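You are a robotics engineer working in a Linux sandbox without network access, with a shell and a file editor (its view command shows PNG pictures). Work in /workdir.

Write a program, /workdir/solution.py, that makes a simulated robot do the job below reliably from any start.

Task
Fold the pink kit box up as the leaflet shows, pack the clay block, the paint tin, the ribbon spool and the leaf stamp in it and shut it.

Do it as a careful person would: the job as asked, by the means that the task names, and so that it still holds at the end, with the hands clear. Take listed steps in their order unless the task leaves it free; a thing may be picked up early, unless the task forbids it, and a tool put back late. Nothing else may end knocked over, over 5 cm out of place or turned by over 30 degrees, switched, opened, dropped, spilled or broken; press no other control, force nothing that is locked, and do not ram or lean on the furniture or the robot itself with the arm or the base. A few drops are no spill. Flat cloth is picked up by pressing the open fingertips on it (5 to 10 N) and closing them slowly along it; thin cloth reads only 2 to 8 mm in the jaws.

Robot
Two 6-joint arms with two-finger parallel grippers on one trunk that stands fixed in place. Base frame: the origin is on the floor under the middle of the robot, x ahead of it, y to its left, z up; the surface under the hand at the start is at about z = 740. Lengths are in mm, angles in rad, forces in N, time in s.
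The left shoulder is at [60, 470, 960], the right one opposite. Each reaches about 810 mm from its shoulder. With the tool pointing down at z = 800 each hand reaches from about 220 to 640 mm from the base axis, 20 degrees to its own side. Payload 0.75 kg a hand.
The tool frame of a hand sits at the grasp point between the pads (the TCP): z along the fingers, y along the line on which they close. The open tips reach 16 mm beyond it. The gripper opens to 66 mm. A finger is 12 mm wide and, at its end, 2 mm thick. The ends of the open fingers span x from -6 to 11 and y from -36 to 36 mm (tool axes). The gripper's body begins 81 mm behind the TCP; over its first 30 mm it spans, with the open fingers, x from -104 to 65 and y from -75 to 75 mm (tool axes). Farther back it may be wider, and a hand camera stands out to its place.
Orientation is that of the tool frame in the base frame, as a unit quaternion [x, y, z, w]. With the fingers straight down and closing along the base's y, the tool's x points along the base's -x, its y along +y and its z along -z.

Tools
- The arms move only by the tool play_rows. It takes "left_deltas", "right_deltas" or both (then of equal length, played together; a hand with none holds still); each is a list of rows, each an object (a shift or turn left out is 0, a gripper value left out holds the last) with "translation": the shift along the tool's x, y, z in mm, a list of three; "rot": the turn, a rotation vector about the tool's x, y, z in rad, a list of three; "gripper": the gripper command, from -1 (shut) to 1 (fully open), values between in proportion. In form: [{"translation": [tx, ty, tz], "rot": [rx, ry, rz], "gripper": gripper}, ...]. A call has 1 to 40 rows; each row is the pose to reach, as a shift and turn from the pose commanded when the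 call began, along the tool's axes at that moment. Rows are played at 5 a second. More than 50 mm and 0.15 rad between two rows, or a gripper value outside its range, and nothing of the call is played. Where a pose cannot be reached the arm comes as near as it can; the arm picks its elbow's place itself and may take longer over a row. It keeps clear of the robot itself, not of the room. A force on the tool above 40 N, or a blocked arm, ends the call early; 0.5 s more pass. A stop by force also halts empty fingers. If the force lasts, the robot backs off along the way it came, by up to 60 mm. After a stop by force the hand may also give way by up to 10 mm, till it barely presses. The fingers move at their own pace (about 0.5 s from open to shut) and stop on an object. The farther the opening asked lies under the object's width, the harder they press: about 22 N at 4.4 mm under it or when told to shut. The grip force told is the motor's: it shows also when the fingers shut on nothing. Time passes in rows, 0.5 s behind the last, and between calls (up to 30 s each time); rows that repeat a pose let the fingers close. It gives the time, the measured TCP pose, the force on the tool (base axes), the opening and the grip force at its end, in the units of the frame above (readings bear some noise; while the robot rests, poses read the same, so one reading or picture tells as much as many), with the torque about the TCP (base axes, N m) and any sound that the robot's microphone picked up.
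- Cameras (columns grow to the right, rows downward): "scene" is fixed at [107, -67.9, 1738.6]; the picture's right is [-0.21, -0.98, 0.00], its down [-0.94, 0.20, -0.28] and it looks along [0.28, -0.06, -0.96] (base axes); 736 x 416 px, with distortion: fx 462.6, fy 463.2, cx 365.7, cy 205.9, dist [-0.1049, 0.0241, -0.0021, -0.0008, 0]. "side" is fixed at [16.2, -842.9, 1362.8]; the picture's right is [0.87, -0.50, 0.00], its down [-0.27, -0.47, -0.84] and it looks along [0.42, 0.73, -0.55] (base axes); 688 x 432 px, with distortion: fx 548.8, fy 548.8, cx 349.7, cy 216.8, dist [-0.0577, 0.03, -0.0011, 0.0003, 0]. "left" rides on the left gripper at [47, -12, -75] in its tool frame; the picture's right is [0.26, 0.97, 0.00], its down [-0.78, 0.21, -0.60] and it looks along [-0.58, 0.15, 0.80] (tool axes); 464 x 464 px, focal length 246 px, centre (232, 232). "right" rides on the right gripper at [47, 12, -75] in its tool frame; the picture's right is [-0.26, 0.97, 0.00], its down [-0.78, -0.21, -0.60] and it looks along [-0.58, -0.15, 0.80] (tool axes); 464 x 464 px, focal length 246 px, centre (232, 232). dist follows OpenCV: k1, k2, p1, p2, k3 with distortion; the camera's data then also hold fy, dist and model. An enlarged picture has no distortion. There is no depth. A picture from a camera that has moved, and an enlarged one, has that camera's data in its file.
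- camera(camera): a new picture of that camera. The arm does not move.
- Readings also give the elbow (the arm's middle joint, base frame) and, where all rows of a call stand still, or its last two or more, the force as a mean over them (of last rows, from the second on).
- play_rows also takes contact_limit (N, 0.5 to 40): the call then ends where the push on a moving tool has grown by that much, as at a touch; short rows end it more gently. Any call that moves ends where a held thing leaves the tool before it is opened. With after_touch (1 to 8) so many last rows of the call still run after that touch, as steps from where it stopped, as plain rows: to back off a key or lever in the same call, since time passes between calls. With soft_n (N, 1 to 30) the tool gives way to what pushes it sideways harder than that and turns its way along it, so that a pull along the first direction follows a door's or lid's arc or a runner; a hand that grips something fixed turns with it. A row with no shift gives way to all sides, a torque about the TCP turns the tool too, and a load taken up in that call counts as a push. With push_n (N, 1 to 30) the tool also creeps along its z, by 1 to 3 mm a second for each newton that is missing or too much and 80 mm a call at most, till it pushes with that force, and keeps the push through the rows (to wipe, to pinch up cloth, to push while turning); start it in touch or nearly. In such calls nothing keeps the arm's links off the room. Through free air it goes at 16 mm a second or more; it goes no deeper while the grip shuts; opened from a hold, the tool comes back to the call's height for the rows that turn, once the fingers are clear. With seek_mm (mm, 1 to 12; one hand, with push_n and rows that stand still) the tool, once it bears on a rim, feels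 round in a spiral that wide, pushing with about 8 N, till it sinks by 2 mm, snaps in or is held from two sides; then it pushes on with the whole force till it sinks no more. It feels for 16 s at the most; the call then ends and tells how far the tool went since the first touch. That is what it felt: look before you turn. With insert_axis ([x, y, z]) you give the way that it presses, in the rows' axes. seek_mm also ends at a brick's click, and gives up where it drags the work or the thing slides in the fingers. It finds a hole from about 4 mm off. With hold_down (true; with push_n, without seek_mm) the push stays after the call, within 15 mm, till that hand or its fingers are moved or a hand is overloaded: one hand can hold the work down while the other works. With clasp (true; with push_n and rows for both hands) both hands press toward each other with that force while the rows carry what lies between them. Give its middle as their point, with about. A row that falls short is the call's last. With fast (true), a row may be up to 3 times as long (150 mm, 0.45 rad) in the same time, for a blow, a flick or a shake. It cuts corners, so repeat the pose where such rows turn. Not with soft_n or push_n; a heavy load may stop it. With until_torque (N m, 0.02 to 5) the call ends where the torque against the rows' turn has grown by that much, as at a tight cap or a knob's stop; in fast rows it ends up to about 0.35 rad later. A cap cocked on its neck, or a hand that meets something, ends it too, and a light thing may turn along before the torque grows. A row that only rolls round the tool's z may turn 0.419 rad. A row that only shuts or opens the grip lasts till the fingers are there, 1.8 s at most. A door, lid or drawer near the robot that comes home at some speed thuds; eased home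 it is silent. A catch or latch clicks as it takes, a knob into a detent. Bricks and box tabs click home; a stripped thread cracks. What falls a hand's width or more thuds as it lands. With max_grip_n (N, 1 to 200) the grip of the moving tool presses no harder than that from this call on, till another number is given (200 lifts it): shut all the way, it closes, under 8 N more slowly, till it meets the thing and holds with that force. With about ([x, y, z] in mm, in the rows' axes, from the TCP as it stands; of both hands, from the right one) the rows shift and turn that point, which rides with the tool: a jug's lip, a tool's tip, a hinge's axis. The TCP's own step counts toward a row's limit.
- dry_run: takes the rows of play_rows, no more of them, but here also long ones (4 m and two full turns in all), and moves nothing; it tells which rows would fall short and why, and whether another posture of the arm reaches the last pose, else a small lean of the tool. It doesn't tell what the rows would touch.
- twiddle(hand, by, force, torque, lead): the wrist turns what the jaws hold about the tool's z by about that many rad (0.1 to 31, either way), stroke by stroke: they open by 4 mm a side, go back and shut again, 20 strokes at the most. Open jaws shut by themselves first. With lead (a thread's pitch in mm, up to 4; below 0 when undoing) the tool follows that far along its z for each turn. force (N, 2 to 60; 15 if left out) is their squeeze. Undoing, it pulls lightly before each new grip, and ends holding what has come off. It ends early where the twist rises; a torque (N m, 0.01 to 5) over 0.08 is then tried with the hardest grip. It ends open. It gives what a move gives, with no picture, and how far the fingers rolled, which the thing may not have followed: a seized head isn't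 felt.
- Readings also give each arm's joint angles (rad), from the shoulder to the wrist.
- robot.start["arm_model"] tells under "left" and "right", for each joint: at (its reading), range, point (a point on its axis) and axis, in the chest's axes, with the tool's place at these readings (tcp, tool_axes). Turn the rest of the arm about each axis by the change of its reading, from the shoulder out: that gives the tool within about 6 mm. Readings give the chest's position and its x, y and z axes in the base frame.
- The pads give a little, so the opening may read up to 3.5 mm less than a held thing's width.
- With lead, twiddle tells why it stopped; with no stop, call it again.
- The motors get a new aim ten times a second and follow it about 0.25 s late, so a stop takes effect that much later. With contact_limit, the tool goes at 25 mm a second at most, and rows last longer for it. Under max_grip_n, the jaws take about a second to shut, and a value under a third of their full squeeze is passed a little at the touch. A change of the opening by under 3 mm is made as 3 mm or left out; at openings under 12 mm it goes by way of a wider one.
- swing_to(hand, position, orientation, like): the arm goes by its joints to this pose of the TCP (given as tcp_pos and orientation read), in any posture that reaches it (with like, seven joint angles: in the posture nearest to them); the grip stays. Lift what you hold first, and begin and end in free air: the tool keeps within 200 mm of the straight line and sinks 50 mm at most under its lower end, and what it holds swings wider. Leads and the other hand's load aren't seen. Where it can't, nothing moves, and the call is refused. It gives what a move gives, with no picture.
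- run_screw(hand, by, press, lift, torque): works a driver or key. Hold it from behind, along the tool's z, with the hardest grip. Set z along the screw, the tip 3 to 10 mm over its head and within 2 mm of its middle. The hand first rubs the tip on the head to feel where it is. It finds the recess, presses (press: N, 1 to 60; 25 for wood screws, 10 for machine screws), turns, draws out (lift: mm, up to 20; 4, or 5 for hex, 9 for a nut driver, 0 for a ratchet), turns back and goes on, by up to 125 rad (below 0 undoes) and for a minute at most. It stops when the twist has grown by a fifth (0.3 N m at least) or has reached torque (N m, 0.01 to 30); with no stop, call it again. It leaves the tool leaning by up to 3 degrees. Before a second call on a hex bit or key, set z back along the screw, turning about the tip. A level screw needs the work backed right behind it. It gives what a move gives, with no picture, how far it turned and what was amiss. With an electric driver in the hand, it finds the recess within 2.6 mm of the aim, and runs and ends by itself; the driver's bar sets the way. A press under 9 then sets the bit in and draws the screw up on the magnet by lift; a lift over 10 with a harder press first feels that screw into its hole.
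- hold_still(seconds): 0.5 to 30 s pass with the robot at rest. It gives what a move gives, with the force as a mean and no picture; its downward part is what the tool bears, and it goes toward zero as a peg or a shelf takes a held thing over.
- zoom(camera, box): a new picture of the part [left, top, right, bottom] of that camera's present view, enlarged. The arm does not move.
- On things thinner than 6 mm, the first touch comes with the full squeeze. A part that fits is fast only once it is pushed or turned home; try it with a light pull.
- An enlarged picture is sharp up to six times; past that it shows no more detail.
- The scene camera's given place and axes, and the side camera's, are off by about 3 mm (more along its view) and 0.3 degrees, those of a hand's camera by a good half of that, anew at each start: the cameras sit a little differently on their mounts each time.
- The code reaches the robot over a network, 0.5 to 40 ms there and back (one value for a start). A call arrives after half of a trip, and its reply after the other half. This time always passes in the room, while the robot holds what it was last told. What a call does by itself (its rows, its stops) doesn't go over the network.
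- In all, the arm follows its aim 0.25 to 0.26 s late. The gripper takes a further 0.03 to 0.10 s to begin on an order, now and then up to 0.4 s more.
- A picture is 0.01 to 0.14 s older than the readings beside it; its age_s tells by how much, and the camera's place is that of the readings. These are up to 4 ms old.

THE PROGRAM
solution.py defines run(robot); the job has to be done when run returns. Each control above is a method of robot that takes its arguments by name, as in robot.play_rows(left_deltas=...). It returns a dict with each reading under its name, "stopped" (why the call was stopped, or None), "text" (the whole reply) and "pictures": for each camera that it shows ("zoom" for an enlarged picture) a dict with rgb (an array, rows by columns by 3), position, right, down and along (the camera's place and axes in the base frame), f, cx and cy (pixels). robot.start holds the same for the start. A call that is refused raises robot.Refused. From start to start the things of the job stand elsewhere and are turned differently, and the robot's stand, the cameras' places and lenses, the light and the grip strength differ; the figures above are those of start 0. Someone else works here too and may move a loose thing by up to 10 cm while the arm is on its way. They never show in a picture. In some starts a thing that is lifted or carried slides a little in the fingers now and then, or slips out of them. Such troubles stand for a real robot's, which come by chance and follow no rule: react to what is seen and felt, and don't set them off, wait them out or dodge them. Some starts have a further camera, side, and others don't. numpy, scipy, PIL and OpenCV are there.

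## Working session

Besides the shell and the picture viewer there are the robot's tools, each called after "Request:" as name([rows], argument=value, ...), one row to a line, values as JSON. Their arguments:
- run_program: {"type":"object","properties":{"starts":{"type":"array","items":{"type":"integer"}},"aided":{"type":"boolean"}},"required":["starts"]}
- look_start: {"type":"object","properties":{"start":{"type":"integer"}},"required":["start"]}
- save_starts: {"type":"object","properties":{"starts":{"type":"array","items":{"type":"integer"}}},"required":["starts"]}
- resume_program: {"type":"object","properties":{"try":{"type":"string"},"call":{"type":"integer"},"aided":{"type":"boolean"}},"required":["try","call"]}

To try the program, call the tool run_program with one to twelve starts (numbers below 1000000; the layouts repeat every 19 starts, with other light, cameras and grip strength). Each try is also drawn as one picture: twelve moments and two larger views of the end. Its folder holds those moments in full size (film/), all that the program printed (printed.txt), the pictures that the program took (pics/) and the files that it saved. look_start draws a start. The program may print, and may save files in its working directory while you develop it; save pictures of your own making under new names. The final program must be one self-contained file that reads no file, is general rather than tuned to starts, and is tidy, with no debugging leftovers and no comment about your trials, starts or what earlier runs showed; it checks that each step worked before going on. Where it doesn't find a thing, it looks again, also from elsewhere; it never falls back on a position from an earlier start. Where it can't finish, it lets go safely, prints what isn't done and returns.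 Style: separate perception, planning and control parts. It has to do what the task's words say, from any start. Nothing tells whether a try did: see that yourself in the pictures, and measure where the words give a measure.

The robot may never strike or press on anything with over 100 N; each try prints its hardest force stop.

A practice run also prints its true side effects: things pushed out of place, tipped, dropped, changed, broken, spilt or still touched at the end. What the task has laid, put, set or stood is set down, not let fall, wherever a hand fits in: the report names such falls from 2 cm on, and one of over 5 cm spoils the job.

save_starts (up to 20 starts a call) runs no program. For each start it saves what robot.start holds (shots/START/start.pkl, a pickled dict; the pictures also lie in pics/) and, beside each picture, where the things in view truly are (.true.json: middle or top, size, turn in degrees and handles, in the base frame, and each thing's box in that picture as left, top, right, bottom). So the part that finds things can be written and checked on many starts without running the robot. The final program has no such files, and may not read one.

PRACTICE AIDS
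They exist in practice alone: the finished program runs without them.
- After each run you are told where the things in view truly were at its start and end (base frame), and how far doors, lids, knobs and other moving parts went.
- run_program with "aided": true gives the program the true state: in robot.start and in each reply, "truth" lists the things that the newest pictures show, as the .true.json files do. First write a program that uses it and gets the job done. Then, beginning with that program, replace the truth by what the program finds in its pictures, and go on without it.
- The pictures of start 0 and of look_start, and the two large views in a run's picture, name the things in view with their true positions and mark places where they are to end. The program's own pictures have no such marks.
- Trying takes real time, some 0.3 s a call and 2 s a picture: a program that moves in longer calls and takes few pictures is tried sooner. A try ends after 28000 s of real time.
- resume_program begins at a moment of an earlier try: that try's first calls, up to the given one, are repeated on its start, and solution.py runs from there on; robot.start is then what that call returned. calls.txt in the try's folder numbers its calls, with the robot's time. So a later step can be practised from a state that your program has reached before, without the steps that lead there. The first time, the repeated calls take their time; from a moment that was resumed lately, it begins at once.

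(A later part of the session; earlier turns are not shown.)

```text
truly, at the end (base frame, mm): pink kit box middle [418.0, -7.0, 741.0], turned 158.0 degrees; clay block middle [393.0, 26.0, 752.0], turned -23.0 degrees; pink kit box inside top [418.0, -9.0, 743.0], turned 158.0 degrees; paint tin middle [430.0, -59.0, 752.0], turned 155.0 degrees; ribbon spool middle [472.0, 1.0, 752.0], turned 165.0 degrees; leaf stamp middle [372.0, -31.0, 752.0], turned -19.0 degrees; pink kit box right front ear middle [399.0, 96.0, 766.0], turned to 89.6 degrees (shut 90.0, open 0.0); pink kit box wall top middle [452.0, 75.0, 790.0], turned to 88.6 degrees (shut 90.0, open 0.0); pink kit box front wall middle [454.0, 78.0, 766.0], turned to 89.4 degrees (shut 90.0, open 0.0); pink kit box lid flap middle [449.0, 67.0, 772.0], turned to 87.9 degrees (shut 90.0, open 0.0); pink kit box inner wall middle [451.0, 71.0, 766.0], turned to 90.5 degrees (shut 90.0, open 0.0); pink kit box right side middle [338.0, 26.0, 766.0], turned to 89.5 degrees (shut 90.0, open 0.0); pink kit box right lid wing middle [342.0, 20.0, 772.0], turned to 93.6 degrees (shut 90.0, open 0.0); pink kit box left front ear middle [505.0, 53.0, 766.0], turned to 89.6 degrees (shut 90.0, open 0.0); pink kit box lid middle [416.0, -14.0, 791.0], turned to 91.6 degrees (shut 90.0, open 0.0); leaflet middle [577.0, -365.0, 873.0], turned -131.0 degrees
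truly, parts that move: pink kit box right front ear turns from 90 (shut) to 0 (open) degrees: -0 at the start, -0 to 92.4 on the way, 89.6 at the end; pink kit box right side turns from 90 (shut) to 0 (open) degrees: 0 at the start, 0 to 128.9 on the way, 89.5 at the end; pink kit box wall top turns from 90 (shut) to 0 (open) degrees: -0 at the start, -0 to 98.3 on the way, 88.6 at the end; pink kit box front wall turns from 90 (shut) to 0 (open) degrees: -0 at the start, -0.1 to 91.3 on the way, 89.4 at the end; pink kit box inner wall turns from 90 (shut) to 0 (open) degrees: 0 at the start, 0 to 107.6 on the way, 90.5 at the end; pink kit box left side turns from 90 (shut) to 0 (open) degrees: 0 at the start, 0 to 139.9 on the way, 89.5 at the end; pink kit box left front ear turns from 90 (shut) to 0 (open) degrees: -0 at the start, -11.2 to 92.8 on the way, 89.6 at the end; pink kit box left back ear turns from 90 (shut) to 0 (open) degrees: 0 at the start, -11.2 to 172 on the way, 93 at the end
finished

start 103: the program ran to its end; ended at 787 s after 355 calls; force stops 2, the hardest at 40 N; side effects: none; picture: runs/074_start103/film.png
truly, at the start (base frame, mm): pink kit box middle [308.0, -152.0, 741.0], turned 115.0 degrees; clay block middle [473.0, 78.0, 749.0], turned -78.0 degrees; pink kit box inside top [307.0, -153.0, 743.0], turned 115.0 degrees; paint tin middle [593.0, -47.0, 749.0], turned -110.0 degrees; ribbon spool middle [630.0, -222.0, 749.0], turned -129.0 degrees; leaf stamp middle [657.0, -131.0, 749.0], turned -100.0 degrees; pink kit box left side middle [355.0, -253.0, 741.0], turned to 0.0 degrees (shut 90.0, open 0.0); pink kit box right front ear middle [369.0, -3.0, 741.0], turned to -0.0 degrees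 (shut 90.0, open 0.0); pink kit box right side middle [262.0, -52.0, 741.0], turned to 0.0 degrees (shut 90.0, open 0.0); pink kit box left back ear middle [250.0, -301.0, 741.0], turned to 0.0 degrees (shut 90.0, open 0.0); pink kit box left front ear middle [461.0, -204.0, 741.0], turned to -0.0 degrees (shut 90.0, open 0.0); pink kit box front wall middle [414.0, -104.0, 741.0], turned to -0.0 degrees (shut 90.0, open 0.0); pink kit box back wall middle [203.0, -201.0, 741.0], turned to -0.0 degrees (shut 90.0, open 0.0); leaflet middle [443.0, -480.0, 873.0], turned -139.0 degrees; pink kit box wall top middle [439.0, -93.0, 741.0], turned to -0.0 degrees (shut 90.0, open 0.0); pink kit box right back ear middle [158.0, -100.0, 741.0], turned to 0.0 degrees (shut 90.0, open 0.0)
truly, at the end (base frame, mm): pink kit box middle [505.0, 62.0, 742.0], turned 136.0 degrees; clay block middle [591.0, 215.0, 749.0], turned 11.0 degrees; pink kit box inside top [504.0, 60.0, 743.0], turned 136.0 degrees; paint tin middle [549.0, -210.0, 749.0], turned -168.0 degrees; ribbon spool middle [630.0, -222.0, 749.0], turned -129.0 degrees; leaf stamp middle [657.0, -131.0, 749.0], turned -100.0 degrees; pink kit box right side middle [442.0, 122.0, 766.0], turned to 89.1 degrees (shut 90.0, open 0.0); leaflet middle [443.0, -480.0, 873.0], turned -139.0 degrees; pink kit box right front ear middle [525.0, 165.0, 766.0], turned to 89.6 degrees (shut 90.0, open 0.0); pink kit box lid flap middle [280.0, -173.0, 791.0], turned to 1.1 degrees (shut 90.0, open 0.0); pink kit box right back ear middle [402.0, 40.0, 766.0], turned to 92.5 degrees (shut 90.0, open 0.0); pink kit box wall top middle [566.0, 125.0, 790.0], turned to 88.1 degrees (shut 90.0, open 0.0); pink kit box inner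 wall middle [564.0, 123.0, 766.0], turned to 91.0 degrees (shut 90.0, open 0.0); pink kit box front wall middle [569.0, 128.0, 766.0], turned to 89.4 degrees (shut 90.0, open 0.0); pink kit box left lid wing middle [421.0, -172.0, 765.0], turned to 0.3 degrees (shut 90.0, open 0.0); pink kit box right lid wing middle [276.0, -32.0, 765.0], turned to 0.1 degrees (shut 90.0, open 0.0)
truly, parts that move: pink kit box left side turns from 90 (shut) to 0 (open) degrees: 0 at the start, 0 to 140.3 on the way, 89.1 at the end; pink kit box right front ear turns from 90 (shut) to 0 (open) degrees: -0 at the start, -0 to 90.8 on the way, 89.6 at the end; pink kit box right side turns from 90 (shut) to 0 (open) degrees: 0 at the start, 0 to 132.7 on the way, 89.1 at the end; pink kit box left back ear turns from 90 (shut) to 0 (open) degrees: 0 at the start, -12 to 172 on the way, 93.2 at the end; pink kit box left front ear turns from 90 (shut) to 0 (open) degrees: -0 at the start, -12 to 91 on the way, 89.6 at the end; pink kit box front wall turns from 90 (shut) to 0 (open) degrees: -0 at the start, -0.1 to 90.8 on the way, 89.4 at the end; pink kit box back wall turns from 90 (shut) to 0 (open) degrees: -0 at the start, -0.5 to 0.8 on the way, -0 at the end; pink kit box wall top turns from 90 (shut) to 0 (open) degrees: -0 at the start, -0 to 98.2 on the way, 88.1 at the end
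raising the right-hand wall: a move ended early: stopped in row 13 (right hand): the force on the tool passed its limit at 40 N (the readings are from after the stop); the commanded pose is now the measured one
raising the right-hand wall: a move ended early: stopped in row 8 (right hand): the force on the tool passed its limit at 40 N (the readings are from after the stop); the commanded pose is now the measured one
raising the back wall: the card did not follow the right hand
raising the back wall: the card did not follow the right hand
raising the back wall: the card did not follow the right hand
raising the back wall: the card did not follow the right hand
raising the back wall: the card did not follow the right hand
raising the back wall: the card did not follow the right hand
raising the back wall did not work
FAILED in wall #355 t=787 box [404.3 312.3] 46.9 err [1.8 3.  0.9] lid=5/15

start 104: the program ran to its end; ended at 1570 s after 633 calls; force stops 0; side effects: kit stamp was dropped, not set down; leaf stamp was let fall 7 cm into its place; picture: runs/074_start104/film.png
truly, at the start (base frame, mm): pink kit box middle [322.0, -91.0, 741.0], turned 139.0 degrees; clay block middle [455.0, 97.0, 749.0], turned -38.0 degrees; pink kit box inside top [321.0, -92.0, 743.0], turned 139.0 degrees; paint tin middle [577.0, 16.0, 749.0], turned -161.0 degrees; ribbon spool middle [551.0, -223.0, 749.0], turned -117.0 degrees; leaf stamp middle [611.0, -95.0, 749.0], turned -103.0 degrees; leaflet middle [398.0, -483.0, 873.0], turned -144.0 degrees; pink kit box right front ear middle [316.0, 70.0, 741.0], turned to -0.0 degrees (shut 90.0, open 0.0); pink kit box inner wall middle [434.0, 37.0, 741.0], turned to 0.0 degrees (shut 90.0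, open 0.0); pink kit box wall top middle [416.0, 17.0, 741.0], turned to -0.0 degrees (shut 90.0, open 0.0); pink kit box front wall middle [398.0, -4.0, 741.0], turned to -0.0 degrees (shut 90.0, open 0.0); pink kit box right side middle [239.0, -18.0, 741.0], turned to 0.0 degrees (shut 90.0, open 0.0); pink kit box left lid wing middle [246.0, -330.0, 741.0], turned to 0.0 degrees (shut 90.0, open 0.0); pink kit box left back ear middle [329.0, -250.0, 741.0], turned to 0.0 degrees (shut 90.0, open 0.0); pink kit box left front ear middle [482.0, -76.0, 741.0], turned to -0.0 degrees (shut 90.0, open 0.0); pink kit box left side middle [405.0, -164.0, 741.0], turned to 0.0 degrees (shut 90.0, open 0.0)
truly, at the end (base frame, mm): pink kit box middle [410.0, -11.0, 741.0], turned 150.0 degrees; clay block middle [390.0, 26.0, 752.0], turned 150.0 degrees; pink kit box inside top [409.0, -13.0, 743.0], turned 150.0 degrees; paint tin middle [419.0, -65.0, 752.0], turned 170.0 degrees; ribbon spool middle [358.0, -37.0, 752.0], turned -86.0 degrees; leaf stamp middle [665.0, -251.0, 749.0], turned 112.0 degrees; pink kit box lid flap middle [258.0, -278.0, 813.0], turned to 75.2 degrees (shut 90.0, open 0.0); leaflet middle [398.0, -483.0, 873.0], turned -144.0 degrees; pink kit box right front ear middle [403.0, 94.0, 766.0], turned to 89.6 degrees (shut 90.0, open 0.0); pink kit box left lid wing middle [371.0, -244.0, 792.0], turned to 90.2 degrees (shut 90.0, open 0.0); pink kit box lid middle [300.0, -205.0, 774.0], turned to -1.6 degrees (shut 90.0, open 0.0); pink kit box wall top middle [454.0, 66.0, 790.0], turned to 88.1 degrees (shut 90.0, open 0.0); pink kit box front wall middle [455.0, 69.0, 766.0], turned to 89.4 degrees (shut 90.0, open 0.0); pink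 kit box right lid wing middle [229.0, -163.0, 792.0], turned to 89.0 degrees (shut 90.0, open 0.0); pink kit box inner wall middle [452.0, 62.0, 766.0], turned to 91.0 degrees (shut 90.0, open 0.0); pink kit box right side middle [334.0, 32.0, 766.0], turned to 89.1 degrees (shut 90.0, open 0.0)
truly, parts that move: pink kit box right front ear turns from 90 (shut) to 0 (open) degrees: -0 at the start, -0.2 to 91.6 on the way, 89.6 at the end; pink kit box inner wall turns from 90 (shut) to 0 (open) degrees: 0 at the start, 0 to 107.4 on the way, 91 at the end; pink kit box wall top turns from 90 (shut) to 0 (open) degrees: -0 at the start, -0 to 98.3 on the way, 88.1 at the end; pink kit box front wall turns from 90 (shut) to 0 (open) degrees: -0 at the start, -0.1 to 91 on the way, 89.4 at the end; pink kit box right side turns from 90 (shut) to 0 (open) degrees: 0 at the start, 0 to 131.3 on the way, 89.1 at the end; pink kit box left lid wing turns from 90 (shut) to 0 (open) degrees: 0 at the start, 0 to 172 on the way, 90.2 at the end; pink kit box left back ear turns from 90 (shut) to 0 (open) degrees: 0 at the start, -1.9 to 172 on the way, 93.2 at the end; pink kit box left front ear turns from 90 (shut) to 0 (open) degrees: -0 at the start, -1.9 to 91.5 on the way, 89.6 at the end
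packing the things: a move ended early: stopped in row 5 (right hand): the held thing left the tool; the commanded pose is now the measured one
packing the things: the leaf stamp is not to be found
packing the things: the leaf stamp is not to be found
packing the things: the leaf stamp is not to be found
packing the things: the leaf stamp is not to be found
packing the things: the leaf stamp is not to be found
packing the things: the leaf stamp is not to be found
packing the things: the leaf stamp is not to be found
packing the things: the leaf stamp is not to be found
packing the things: the leaf stamp is not to be found
packing the things: the leaf stamp is not to be found
packing the things did not work
FAILED in pack #633 t=1568 box [282.2 297.2] 60.5 err [-0.3  0.4  0.5] back=12/15 lid=1/-2

start 105: the program ran to its end; ended at 1141 s after 491 calls; force stops 0; side effects: none; picture: runs/074_start105/film.png
truly, at the start (base frame, mm): pink kit box middle [317.0, -192.0, 741.0], turned 124.0 degrees; clay block middle [433.0, 104.0, 749.0], turned -62.0 degrees; pink kit box inside top [315.0, -193.0, 743.0], turned 124.0 degrees; paint tin middle [535.0, 40.0, 749.0], turned -97.0 degrees; ribbon spool middle [527.0, -194.0, 749.0], turned -135.0 degrees; leaf stamp middle [596.0, -161.0, 749.0], turned -142.0 degrees; leaflet middle [393.0, -472.0, 873.0], turned -132.0 degrees; pink kit box left side middle [378.0, -284.0, 741.0], turned to 0.0 degrees (shut 90.0, open 0.0); pink kit box right front ear middle [353.0, -35.0, 741.0], turned to -0.0 degrees (shut 90.0, open 0.0); pink kit box left back ear middle [282.0, -348.0, 741.0], turned to 0.0 degrees (shut 90.0, open 0.0); pink kit box left front ear middle [476.0, -219.0,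 742.0], turned to 0.0 degrees (shut 90.0, open 0.0); pink kit box right side middle [255.0, -100.0, 741.0], turned to 0.0 degrees (shut 90.0, open 0.0); pink kit box back wall middle [220.0, -256.0, 741.0], turned to 0.0 degrees (shut 90.0, open 0.0); pink kit box front wall middle [413.0, -128.0, 741.0], turned to -0.0 degrees (shut 90.0, open 0.0); pink kit box wall top middle [436.0, -112.0, 741.0], turned to -0.0 degrees (shut 90.0, open 0.0); pink kit box left lid wing middle [182.0, -403.0, 741.0], turned to 0.0 degrees (shut 90.0, open 0.0)
truly, at the end (base frame, mm): pink kit box middle [403.0, -15.0, 741.0], turned 152.0 degrees; clay block middle [387.0, 19.0, 752.0], turned -28.0 degrees; pink kit box inside top [402.0, -17.0, 743.0], turned 152.0 degrees; paint tin middle [415.0, -71.0, 752.0], turned -124.0 degrees; ribbon spool middle [456.0, -11.0, 752.0], turned -134.0 degrees; leaf stamp middle [344.0, -42.0, 752.0], turned -117.0 degrees; leaflet middle [393.0, -472.0, 873.0], turned -133.0 degrees; pink kit box right front ear middle [394.0, 90.0, 766.0], turned to 89.6 degrees (shut 90.0, open 0.0); pink kit box wall top middle [445.0, 63.0, 790.0], turned to 88.7 degrees (shut 90.0, open 0.0); pink kit box lid flap middle [441.0, 55.0, 780.0], turned to 89.2 degrees (shut 90.0, open 0.0); pink kit box front wall middle [447.0, 66.0, 766.0], turned to 89.4 degrees (shut 90.0, open 0.0); pink kit box inner wall middle [443.0, 59.0, 766.0], turned to 90.4 degrees (shut 90.0, open 0.0); pink kit box right lid wing middle [329.0, 21.0, 776.0], turned to 87.6 degrees (shut 90.0, open 0.0); pink kit box right side middle [327.0, 26.0, 766.0], turned to 89.1 degrees (shut 90.0, open 0.0); pink kit box lid middle [400.0, -22.0, 795.0], turned to 89.5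 degrees (shut 90.0, open 0.0); pink kit box left front ear middle [496.0, 35.0, 766.0], turned to 89.6 degrees (shut 90.0, open 0.0)
truly, parts that move: pink kit box left side turns from 90 (shut) to 0 (open) degrees: 0 at the start, 0 to 135.1 on the way, 89.2 at the end; pink kit box right front ear turns from 90 (shut) to 0 (open) degrees: -0 at the start, -0 to 94.8 on the way, 89.6 at the end; pink kit box left back ear turns from 90 (shut) to 0 (open) degrees: 0 at the start, -2 to 172 on the way, 89.1 at the end; pink kit box left front ear turns from 90 (shut) to 0 (open) degrees: 0 at the start, -2 to 94.2 on the way, 89.6 at the end; pink kit box right side turns from 90 (shut) to 0 (open) degrees: 0 at the start, 0 to 130.8 on the way, 89.1 at the end; pink kit box back wall turns from 90 (shut) to 0 (open) degrees: 0 at the start, -0.3 to 83.5 on the way, 47.2 at the end; pink kit box front wall turns from 90 (shut) to 0 (open) degrees: -0 at the start, -0.1 to 92.1 on the way, 89.4 at the end; pink kit box wall top turns from 90 (shut) to 0 (open) degrees: -0 at the start, -0.1 to 98.1 on the way, 88.7 at the end
packing the things: the ribbon spool is not in the grip
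shutting the lid: the lid does not go down
shutting the lid: a move ended early: stopped in row 6 (left hand): the held thing left the tool; the commanded pose is now the measured one
finished

start 106: the program ran to its end; ended at 1127 s after 465 calls; force stops 1, the hardest at 44 N; side effects: none; picture: runs/074_start106/film.png
truly, at the start (base frame, mm): pink kit box middle [334.0, -234.0, 741.0], turned 155.0 degrees; clay block middle [505.0, 86.0, 749.0], turned -42.0 degrees; pink kit box inside top [333.0, -236.0, 743.0], turned 155.0 degrees; paint tin middle [425.0, 1.0, 749.0], turned -160.0 degrees; ribbon spool middle [527.0, -194.0, 749.0], turned -135.0 degrees; leaf stamp middle [558.0, -113.0, 749.0], turned -96.0 degrees; pink kit box inner wall middle [405.0, -80.0, 741.0], turned to 0.0 degrees (shut 90.0, open 0.0); pink kit box right front ear middle [283.0, -81.0, 741.0], turned to -0.0 degrees (shut 90.0, open 0.0); pink kit box wall top middle [394.0, -104.0, 741.0], turned to -0.0 degrees (shut 90.0, open 0.0); pink kit box left side middle [434.0, -281.0, 741.0], turned to 0.0 degrees (shut 90.0, open 0.0); pink kit box front wall middle [382.0, -129.0, 741.0], turned to -0.0 degrees (shut 90.0, open 0.0); pink kit box left front ear middle [483.0, -174.0, 741.0], turned to -0.0 degrees (shut 90.0, open 0.0); leaflet middle [598.0, -358.0, 873.0], turned -130.0 degrees; pink kit box back wall middle [285.0, -339.0, 741.0], turned to -0.0 degrees (shut 90.0, open 0.0); pink kit box left back ear middle [385.0, -385.0, 741.0], turned to 0.0 degrees (shut 90.0, open 0.0); pink kit box right side middle [233.0, -188.0, 741.0], turned to 0.0 degrees (shut 90.0, open 0.0)
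truly, at the end (base frame, mm): pink kit box middle [427.0, -7.0, 741.0], turned 160.0 degrees; clay block middle [403.0, 23.0, 752.0], turned -20.0 degrees; pink kit box inside top [426.0, -9.0, 743.0], turned 160.0 degrees; paint tin middle [379.0, -41.0, 752.0], turned -121.0 degrees; ribbon spool middle [442.0, -59.0, 752.0], turned -132.0 degrees; leaf stamp middle [477.0, 5.0, 752.0], turned -141.0 degrees; pink kit box right front ear middle [403.0, 96.0, 766.0], turned to 89.6 degrees (shut 90.0, open 0.0); pink kit box wall top middle [457.0, 76.0, 790.0], turned to 88.7 degrees (shut 90.0, open 0.0); pink kit box front wall middle [458.0, 79.0, 766.0], turned to 89.4 degrees (shut 90.0, open 0.0); pink kit box lid flap middle [454.0, 69.0, 772.0], turned to 88.0 degrees (shut 90.0, open 0.0); pink kit box inner wall middle [456.0, 73.0, 766.0], turned to 90.5 degrees (shut 90.0, open 0.0); pink kit box right side middle [345.0, 23.0, 766.0], turned to 89.6 degrees (shut 90.0, open 0.0); pink kit box right lid wing middle [348.0, 18.0, 772.0], turned to 89.0 degrees (shut 90.0, open 0.0); pink kit box left front ear middle [511.0, 56.0, 766.0], turned to 89.6 degrees (shut 90.0, open 0.0); pink kit box lid middle [424.0, -13.0, 791.0], turned to 91.6 degrees (shut 90.0, open 0.0); leaflet middle [598.0, -358.0, 873.0], turned -130.0 degrees
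truly, parts that move: pink kit box inner wall turns from 90 (shut) to 0 (open) degrees: 0 at the start, 0 to 107.9 on the way, 90.5 at the end; pink kit box right front ear turns from 90 (shut) to 0 (open) degrees: -0 at the start, -0.2 to 90.9 on the way, 89.6 at the end; pink kit box wall top turns from 90 (shut) to 0 (open) degrees: -0 at the start, -0 to 98.3 on the way, 88.7 at the end; pink kit box left side turns from 90 (shut) to 0 (open) degrees: 0 at the start, -0.3 to 136 on the way, 89.2 at the end; pink kit box front wall turns from 90 (shut) to 0 (open) degrees: -0 at the start, -0.1 to 90.8 on the way, 89.4 at the end; pink kit box left front ear turns from 90 (shut) to 0 (open) degrees: -0 at the start, -3.2 to 90.9 on the way, 89.6 at the end; pink kit box back wall turns from 90 (shut) to 0 (open) degrees: -0 at the start, -0.7 to 83 on the way, 14.8 at the end; pink kit box left back ear turns from 90 (shut) to 0 (open) degrees: 0 at the start, -3.2 to 172 on the way, 93.2 at the end
setting the ribbon spool aside: the ribbon spool is not in the grip
setting the ribbon spool aside: the ribbon spool is not in the grip
folding the flap: a move ended early: stopped in row 12 (right hand): the force on the tool passed its limit at 44 N (the readings are from after the stop); the commanded pose is now the measured one
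finished

start 107: the program ran to its end; ended at 1056 s after 420 calls; force stops 0; side effects: none; picture: runs/074_start107/film.png
truly, at the start (base frame, mm): pink kit box middle [298.0, -121.0, 741.0], turned 138.0 degrees; clay block middle [452.0, 87.0, 749.0], turned -83.0 degrees; pink kit box inside top [297.0, -122.0, 743.0], turned 138.0 degrees; paint tin middle [582.0, 45.0, 749.0], turned -165.0 degrees; ribbon spool middle [550.0, -205.0, 749.0], turned -110.0 degrees; leaf stamp middle [603.0, -141.0, 749.0], turned -82.0 degrees; pink kit box right front ear middle [295.0, 40.0, 741.0], turned to -0.0 degrees (shut 90.0, open 0.0); pink kit box left side middle [381.0, -195.0, 741.0], turned to 0.0 degrees (shut 90.0, open 0.0); pink kit box left back ear middle [303.0, -281.0, 741.0], turned to 0.0 degrees (shut 90.0, open 0.0); pink kit box right side middle [216.0, -47.0, 741.0], turned to 0.0 degrees (shut 90.0, open 0.0); pink kit box front wall middle [376.0, -35.0, 741.0], turned to -0.0 degrees (shut 90.0, open 0.0); leaflet middle [413.0, -467.0, 873.0], turned -133.0 degrees; pink kit box wall top middle [394.0, -15.0, 741.0], turned to -0.0 degrees (shut 90.0, open 0.0); pink kit box inner wall middle [413.0, 5.0, 741.0], turned to 0.0 degrees (shut 90.0, open 0.0); pink kit box back wall middle [221.0, -207.0, 741.0], turned to -0.0 degrees (shut 90.0, open 0.0); pink kit box left lid wing middle [219.0, -359.0, 741.0], turned to 0.0 degrees (shut 90.0, open 0.0)
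truly, at the end (base frame, mm): pink kit box middle [425.0, -4.0, 741.0], turned 160.0 degrees; clay block middle [401.0, 29.0, 752.0], turned -21.0 degrees; pink kit box inside top [425.0, -6.0, 743.0], turned 160.0 degrees; paint tin middle [445.0, -58.0, 752.0], turned 175.0 degrees; ribbon spool middle [379.0, -41.0, 752.0], turned -129.0 degrees; leaf stamp middle [476.0, 7.0, 752.0], turned -80.0 degrees; leaflet middle [413.0, -467.0, 873.0], turned -133.0 degrees; pink kit box right front ear middle [401.0, 98.0, 766.0], turned to 89.6 degrees (shut 90.0, open 0.0); pink kit box wall top middle [455.0, 79.0, 790.0], turned to 88.2 degrees (shut 90.0, open 0.0); pink kit box front wall middle [456.0, 82.0, 766.0], turned to 89.4 degrees (shut 90.0, open 0.0); pink kit box lid flap middle [452.0, 71.0, 771.0], turned to 87.5 degrees (shut 90.0, open 0.0); pink kit box inner wall middle [454.0, 75.0, 766.0], turned to 90.9 degrees (shut 90.0, open 0.0); pink kit box right side middle [344.0, 25.0, 766.0], turned to 89.6 degrees (shut 90.0, open 0.0); pink kit box right lid wing middle [347.0, 20.0, 771.0], turned to 91.3 degrees (shut 90.0, open 0.0); pink kit box left front ear middle [509.0, 60.0, 766.0], turned to 89.6 degrees (shut 90.0, open 0.0); pink kit box lid middle [423.0, -11.0, 790.0], turned to 92.1 degrees (shut 90.0, open 0.0)
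truly, parts that move: pink kit box right front ear turns from 90 (shut) to 0 (open) degrees: -0 at the start, -0 to 94 on the way, 89.6 at the end; pink kit box left side turns from 90 (shut) to 0 (open) degrees: 0 at the start, 0 to 136.4 on the way, 89.6 at the end; pink kit box left back ear turns from 90 (shut) to 0 (open) degrees: 0 at the start, -4.3 to 172 on the way, 92.9 at the end; pink kit box right side turns from 90 (shut) to 0 (open) degrees: 0 at the start, 0 to 132.6 on the way, 89.6 at the end; pink kit box front wall turns from 90 (shut) to 0 (open) degrees: -0 at the start, -0.1 to 91.8 on the way, 89.4 at the end; pink kit box wall top turns from 90 (shut) to 0 (open) degrees: -0 at the start, -0 to 98.2 on the way, 88.2 at the end; pink kit box inner wall turns from 90 (shut) to 0 (open) degrees: 0 at the start, 0 to 107.5 on the way, 90.9 at the end; pink kit box back wall turns from 90 (shut) to 0 (open) degrees: -0 at the start, -0.3 to 83.3 on the way, 15.1 at the end
finished

start 108: the program ran to its end; ended at 1061 s after 441 calls; force stops 0; side effects: none; picture: runs/074_start108/film.png
truly, at the start (base frame, mm): pink kit box middle [323.0, -135.0, 741.0], turned 116.0 degrees; clay block middle [448.0, 70.0, 749.0], turned -51.0 degrees; pink kit box inside top [321.0, -135.0, 743.0], turned 116.0 degrees; paint tin middle [540.0, 21.0, 749.0], turned -157.0 degrees; ribbon spool middle [581.0, -250.0, 749.0], turned -159.0 degrees; leaf stamp middle [598.0, -63.0, 749.0], turned -144.0 degrees; leaflet middle [420.0, -500.0, 873.0], turned -147.0 degrees; pink kit box left side middle [372.0, -234.0, 741.0], turned to 0.0 degrees (shut 90.0, open 0.0); pink kit box left front ear middle [477.0, -182.0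, 741.0], turned to -0.0 degrees (shut 90.0, open 0.0); pink kit box left back ear middle [268.0, -285.0, 741.0], turned to 0.0 degrees (shut 90.0, open 0.0); pink kit box front wall middle [427.0, -83.0, 741.0], turned to -0.0 degrees (shut 90.0, open 0.0); pink kit box wall top middle [451.0, -71.0, 741.0], turned to -0.0 degrees (shut 90.0, open 0.0); pink kit box right side middle [274.0, -35.0, 741.0], turned to 0.0 degrees (shut 90.0, open 0.0); pink kit box right front ear middle [379.0, 16.0, 741.0], turned to -0.0 degrees (shut 90.0, open 0.0); pink kit box inner wall middle [475.0, -59.0, 741.0], turned to 0.0 degrees (shut 90.0, open 0.0); pink kit box back wall middle [219.0, -186.0, 741.0], turned to -0.0 degrees (shut 90.0, open 0.0)
truly, at the end (base frame, mm): pink kit box middle [422.0, -9.0, 741.0], turned 157.0 degrees; clay block middle [400.0, 23.0, 752.0], turned -23.0 degrees; pink kit box inside top [421.0, -10.0, 743.0], turned 157.0 degrees; paint tin middle [437.0, -51.0, 752.0], turned 149.0 degrees; ribbon spool middle [373.0, -40.0, 752.0], turned -151.0 degrees; leaf stamp middle [475.0, 0.0, 752.0], turned -143.0 degrees; leaflet middle [420.0, -500.0, 873.0], turned -147.0 degrees; pink kit box right front ear middle [403.0, 95.0, 766.0], turned to 89.6 degrees (shut 90.0, open 0.0); pink kit box wall top middle [456.0, 73.0, 790.0], turned to 88.6 degrees (shut 90.0, open 0.0); pink kit box front wall middle [457.0, 76.0, 766.0], turned to 89.4 degrees (shut 90.0, open 0.0); pink kit box lid flap middle [453.0, 65.0, 772.0], turned to 87.9 degrees (shut 90.0, open 0.0); pink kit box inner wall middle [455.0, 69.0, 766.0], turned to 90.6 degrees (shut 90.0, open 0.0); pink kit box right side middle [342.0, 25.0, 766.0], turned to 89.6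 degrees (shut 90.0, open 0.0); pink kit box right lid wing middle [345.0, 20.0, 772.0], turned to 88.6 degrees (shut 90.0, open 0.0); pink kit box left front ear middle [509.0, 51.0, 766.0], turned to 89.6 degrees (shut 90.0, open 0.0); pink kit box lid middle [419.0, -15.0, 791.0], turned to 91.6 degrees (shut 90.0, open 0.0)
truly, parts that move: pink kit box left side turns from 90 (shut) to 0 (open) degrees: 0 at the start, 0 to 135.5 on the way, 89.6 at the end; pink kit box left front ear turns from 90 (shut) to 0 (open) degrees: -0 at the start, -1.5 to 91.5 on the way, 89.6 at the end; pink kit box left back ear turns from 90 (shut) to 0 (open) degrees: 0 at the start, -1.4 to 172 on the way, 92.9 at the end; pink kit box front wall turns from 90 (shut) to 0 (open) degrees: -0 at the start, -0.1 to 91 on the way, 89.4 at the end; pink kit box wall top turns from 90 (shut) to 0 (open) degrees: -0 at the start, -0 to 98.3 on the way, 88.6 at the end; pink kit box right side turns from 90 (shut) to 0 (open) degrees: 0 at the start, 0 to 128.3 on the way, 89.6 at the end; pink kit box right front ear turns from 90 (shut) to 0 (open) degrees: -0 at the start, -0 to 91.5 on the way, 89.6 at the end; pink kit box inner wall turns from 90 (shut) to 0 (open) degrees: 0 at the start, 0 to 107.7 on the way, 90.6 at the end
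finished

start 109: the program ran to its end; ended at 1081 s after 431 calls; force stops 0; side effects: none; picture: runs/074_start109/film.png
truly, at the start (base frame, mm): pink kit box middle [335.0, -131.0, 741.0], turned 154.0 degrees; clay block middle [422.0, 85.0, 749.0], turned -31.0 degrees; pink kit box inside top [334.0, -133.0, 743.0], turned 154.0 degrees; paint tin middle [572.0, 9.0, 749.0], turned -131.0 degrees; ribbon spool middle [588.0, -178.0, 749.0], turned -137.0 degrees; leaf stamp middle [607.0, -87.0, 749.0], turned -132.0 degrees; pink kit box left back ear middle [385.0, -283.0, 741.0], turned to 0.0 degrees (shut 90.0, open 0.0); pink kit box left side middle [435.0, -179.0, 741.0], turned to 0.0 degrees (shut 90.0, open 0.0); leaflet middle [427.0, -505.0, 873.0], turned -132.0 degrees; pink kit box left lid wing middle [326.0, -382.0, 741.0], turned to 0.0 degrees (shut 90.0, open 0.0); pink kit box back wall middle [285.0, -236.0, 741.0], turned to -0.0 degrees (shut 90.0, open 0.0); pink kit box inner wall middle [408.0, 22.0, 741.0], turned to 0.0 degrees (shut 90.0, open 0.0); pink kit box wall top middle [397.0, -2.0, 741.0], turned to -0.0 degrees (shut 90.0, open 0.0); pink kit box right front ear middle [286.0, 22.0, 741.0], turned to -0.0 degrees (shut 90.0, open 0.0); pink kit box front wall middle [385.0, -27.0, 741.0], turned to -0.0 degrees (shut 90.0, open 0.0); pink kit box lid middle [237.0, -335.0, 741.0], turned to 0.0 degrees (shut 90.0, open 0.0)
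truly, at the end (base frame, mm): pink kit box middle [413.0, -12.0, 741.0], turned 156.0 degrees; clay block middle [391.0, 22.0, 752.0], turned 155.0 degrees; pink kit box inside top [412.0, -14.0, 743.0], turned 156.0 degrees; paint tin middle [428.0, -65.0, 752.0], turned -154.0 degrees; ribbon spool middle [462.0, -5.0, 752.0], turned -131.0 degrees; leaf stamp middle [367.0, -44.0, 752.0], turned -24.0 degrees; leaflet middle [427.0, -505.0, 873.0], turned -132.0 degrees; pink kit box right front ear middle [397.0, 92.0, 766.0], turned to 89.6 degrees (shut 90.0, open 0.0); pink kit box wall top middle [450.0, 68.0, 790.0], turned to 88.5 degrees (shut 90.0, open 0.0); pink kit box front wall middle [451.0, 71.0, 766.0], turned to 89.4 degrees (shut 90.0, open 0.0); pink kit box inner wall middle [448.0, 65.0, 766.0], turned to 90.6 degrees (shut 90.0, open 0.0); pink kit box lid flap middle [446.0, 61.0, 770.0], turned to 87.3 degrees (shut 90.0, open 0.0); pink kit box right side middle [334.0, 24.0, 766.0], turned to 89.5 degrees (shut 90.0, open 0.0); pink kit box right lid wing middle [338.0, 18.0, 771.0], turned to 93.5 degrees (shut 90.0, open 0.0); pink kit box left front ear middle [502.0, 44.0, 766.0], turned to 89.6 degrees (shut 90.0, open 0.0); pink kit box lid middle [410.0, -19.0, 790.0], turned to 92.3 degrees (shut 90.0, open 0.0)
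truly, parts that move: pink kit box left back ear turns from 90 (shut) to 0 (open) degrees: 0 at the start, -12.2 to 172 on the way, 93.2 at the end; pink kit box left side turns from 90 (shut) to 0 (open) degrees: 0 at the start, 0 to 140.4 on the way, 89.5 at the end; pink kit box left lid wing turns from 90 (shut) to 0 (open) degrees: 0 at the start, 0 to 172 on the way, 90 at the end; pink kit box back wall turns from 90 (shut) to 0 (open) degrees: -0 at the start, -0.5 to 82.9 on the way, 15.7 at the end; pink kit box inner wall turns from 90 (shut) to 0 (open) degrees: 0 at the start, 0 to 107.3 on the way, 90.6 at the end; pink kit box wall top turns from 90 (shut) to 0 (open) degrees: -0 at the start, -0 to 98.1 on the way, 88.5 at the end; pink kit box right front ear turns from 90 (shut) to 0 (open) degrees: -0 at the start, -0 to 91.4 on the way, 89.6 at the end; pink kit box front wall turns from 90 (shut) to 0 (open) degrees: -0 at the start, -0.1 to 91 on the way, 89.4 at the end
finished
```

```bash
cd /workdir
cat > tmp/cl.sh <<'EOF'
#!/bin/bash
# cl.sh run from to : compact log
awk "/$2/,/${3:-ZZZ}/" /workdir/runs/$1/log.txt | grep -v "  try\|^plans" | sed -E 's/ side-=[^#]* inner=[0-9]+//; s/ side-=.* front=[0-9]+//; s/  */ /g; s/\[ /[/g; s/a move ended early: stopped in//; s/: the force.*/ FORCE/; s/; the comm.*//; s/n=[0-9]+ tip //g; s/\.[0-9]([] ])/\1/g; s/left/L/g; s/right/R/g' | cut -c1-${W:-170}
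EOF
chmod +x tmp/cl.sh; tmp/cl.sh 074_start103 'STAGE wall' | grep -v "^thing" | head -40
```

```text
STAGE wall
pair ('R', {'along': 20, 'lean': 15, 'flip': 1}) ('L', {'closing': 270, 'pitch': 15, 'lean': 0, 'flip': -1, 'spot': [10, 0], 'force': 15.0})
#258 L [406 336] z65 miss [-0 -1 0] gap 0 F-1,14,1 g22 B[393 336 135. ]
#259 R [72 362] z68 miss [0 2 0] gap 65 F-6,-0,2 g0 B[393 336 135. ]
look R 466 0.91 sur 0 [0 0 0] [-0. 0. 0.] [-0 -0 -0] 
#261 L [405 331] z2 miss [-4 1 -0] gap 0 F-0,-1,22 g23 B[393 336 135. ]
#262 R [70 361] z5 miss [-0 -0 3] gap 65 F-5,-1,16 g0 L [405 331] z2 miss [-4. 1 -0] gap 0 F0,-1,20 g23 B[393 337 135. ]
#263 R [87 360] z12 miss [6 8 6] gap 65 F-4,-0,-3 g0 L [405 331] z2 miss [-4 1 -0] gap 0 F3,10,22 g22 B[393 337 135. ]
#264 R [98 353] z82 miss [3 3 3] gap 65 F-1,0,-4 g0 L [405 331] z2 miss [-4. 1 -0] gap 0 F1,4,19 g23 B[393 337 135. ]
shows False {'back': 4, 'lid': 10} [983, 1382, 1930, 2925, 3204, 3800, 4742]
#266 R [99 352] z101 miss [-0. 1 -0] gap 65 F-2,1,-4 g0 B[393 337 135. ]
#267 L [406 330] z74 miss [-0 1 0] gap 28 F-0,2,-3 g0 B[393 330 136. ]
chose True 3 {'back': 0, 'lid': -2}
#270 L [439 27] z172 miss [0 1 2] gap 65 F0,-7,-1 g0 B[393 330 136. ]
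#271 R [-87 452] z243 miss [-1 -2 3. ] gap 65 F1,-0,-5 g0 B[393 330 136. ]
chose True 4 {'back': 0, 'lid': -2}
pair ('R', {'along': 20, 'lean': 15, 'flip': 1}) ('L', {'closing': 270, 'pitch': 15, 'lean': 0, 'flip': -1, 'spot': [10, 0], 'force': 15.0})
#273 L [404 331. ] z63 miss [-1. -3 -1] gap 0 F-0,12,1 g26 B[393 330 136. ]
#274 R [72 358] z70 miss [-0. 2 2] gap 65 F-5,-0,1 g0 B[393 330 136. ]
look R 462 0.91 sur 0 [0 0 -0] [0. 0. 0.] [-0 -0 -0 0 0. ] 
#276 L [403 327] z2 miss [-3 -0 -0] gap 0 F-1,-2,20 g26 B[393 330 136. ]
#277 R [70 358] z5 miss [-1 -0 3] gap 65 F-3,-0,18 g0 L [403 327] z1 miss [-3 -1. -0] gap 0 F-1,-2,19 g26 B[393 330 136. ]
#278 R [85 358. ] z11 miss [4 6 5] gap 65 F-3,-0,-3 g0 L [403 327] z2 miss [-3 -1 -0] gap 0 F3,1,22 g26 B[393 330 136. ]
#279 R [97 351] z82 miss [3 2 4. ] gap 65 F-1,1,-4 g0 L [403 327] z2 miss [-3 -1 -0] gap 0 F1,2,19 g26 B[393 330 136. ]
shows False {'back': 4, 'lid': 10} [700, 1054, 1660, 2734, 3033, 3556, 4594]
#281 R [98 350] z103 miss [0. 1 1] gap 65 F-1,1,-4 g0 B[393 330 136. ]
#282 L [403 327] z74 miss [-0 -0 0] gap 28 F1,2,-4 g0 B[393 322 137. ]
chose True 3 {'back': 0, 'lid': -2}
#285 L [440 26] z170 miss [0 2 0] gap 65 F1,-6,-2 g0 B[393 322 137. ]
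#286 R [-86 452] z244 miss [-1 -0 4] gap 65 F1,-0,-5 g0 B[393 322 137. ]
chose True 4 {'back': 0, 'lid': -1}
pair ('R', {'along': 20, 'lean': 15, 'flip': 1}) ('L', {'closing': 270, 'pitch': 15, 'lean': 0, 'flip': -1, 'spot': [10, 0], 'force': 15.0})
#288 L [405 320] z65 miss [-1. -0 1. ] gap 0 F0,11,2 g26 B[393 322 137. ]
#289 R [71 359] z70 miss [1 -1 1] gap 65 F-6,-1,2 g0 B[393 322 137. ]
look R 457 0.91 sur 0 [0 0 -0] [0. 0. 0.] [-0 -0 -0 0 0] 
#291 L [405 317. ] z2 miss [-3 1 -0] gap 0 F1,2,22 g26 B[393 322 137. ]
#292 R [70 356] z5 miss [-1. -0 3] gap 65 F-6,-1,18 g0 L [405 317] z2 miss [-3 1 -0] gap 0 F0,1,19 g26 B[393 322 137. ]
#293 R [88 355. ] z13 miss [6 8 7] gap 65 F-4,-0,-3 g0 L [405 317] z2 miss [-3 1 -0] gap 0 F3,7,21 g25 B[393 322 137. ]
#294 R [98. 347] z82 miss [2 3 3] gap 65 F-2,1,-5 g0 L [405 317] z2 miss [-3 1 -0] gap 0 F2,8,20 g26 B[393 323 137. ]
shows False {'back': 4, 'lid': 10} [501, 833, 1375, 2557, 2872, 3475, 4479]
```

```bash
cd /workdir && ls && wc -l src/*.py
```

```text
__pycache__
ctl.py
dev.py
exp.py
kin.py
lib0.py
old
pics
rl.sh
runs
sheet.py
shots
solution.py
src
start0
sum.sh
tl.sh
tmp
   311 src/1_geometry.py
   196 src/2_vision.py
   301 src/3_belief.py
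   240 src/4_control.py
   798 src/5_planning.py
   410 src/6_job.py
  2256 total
```

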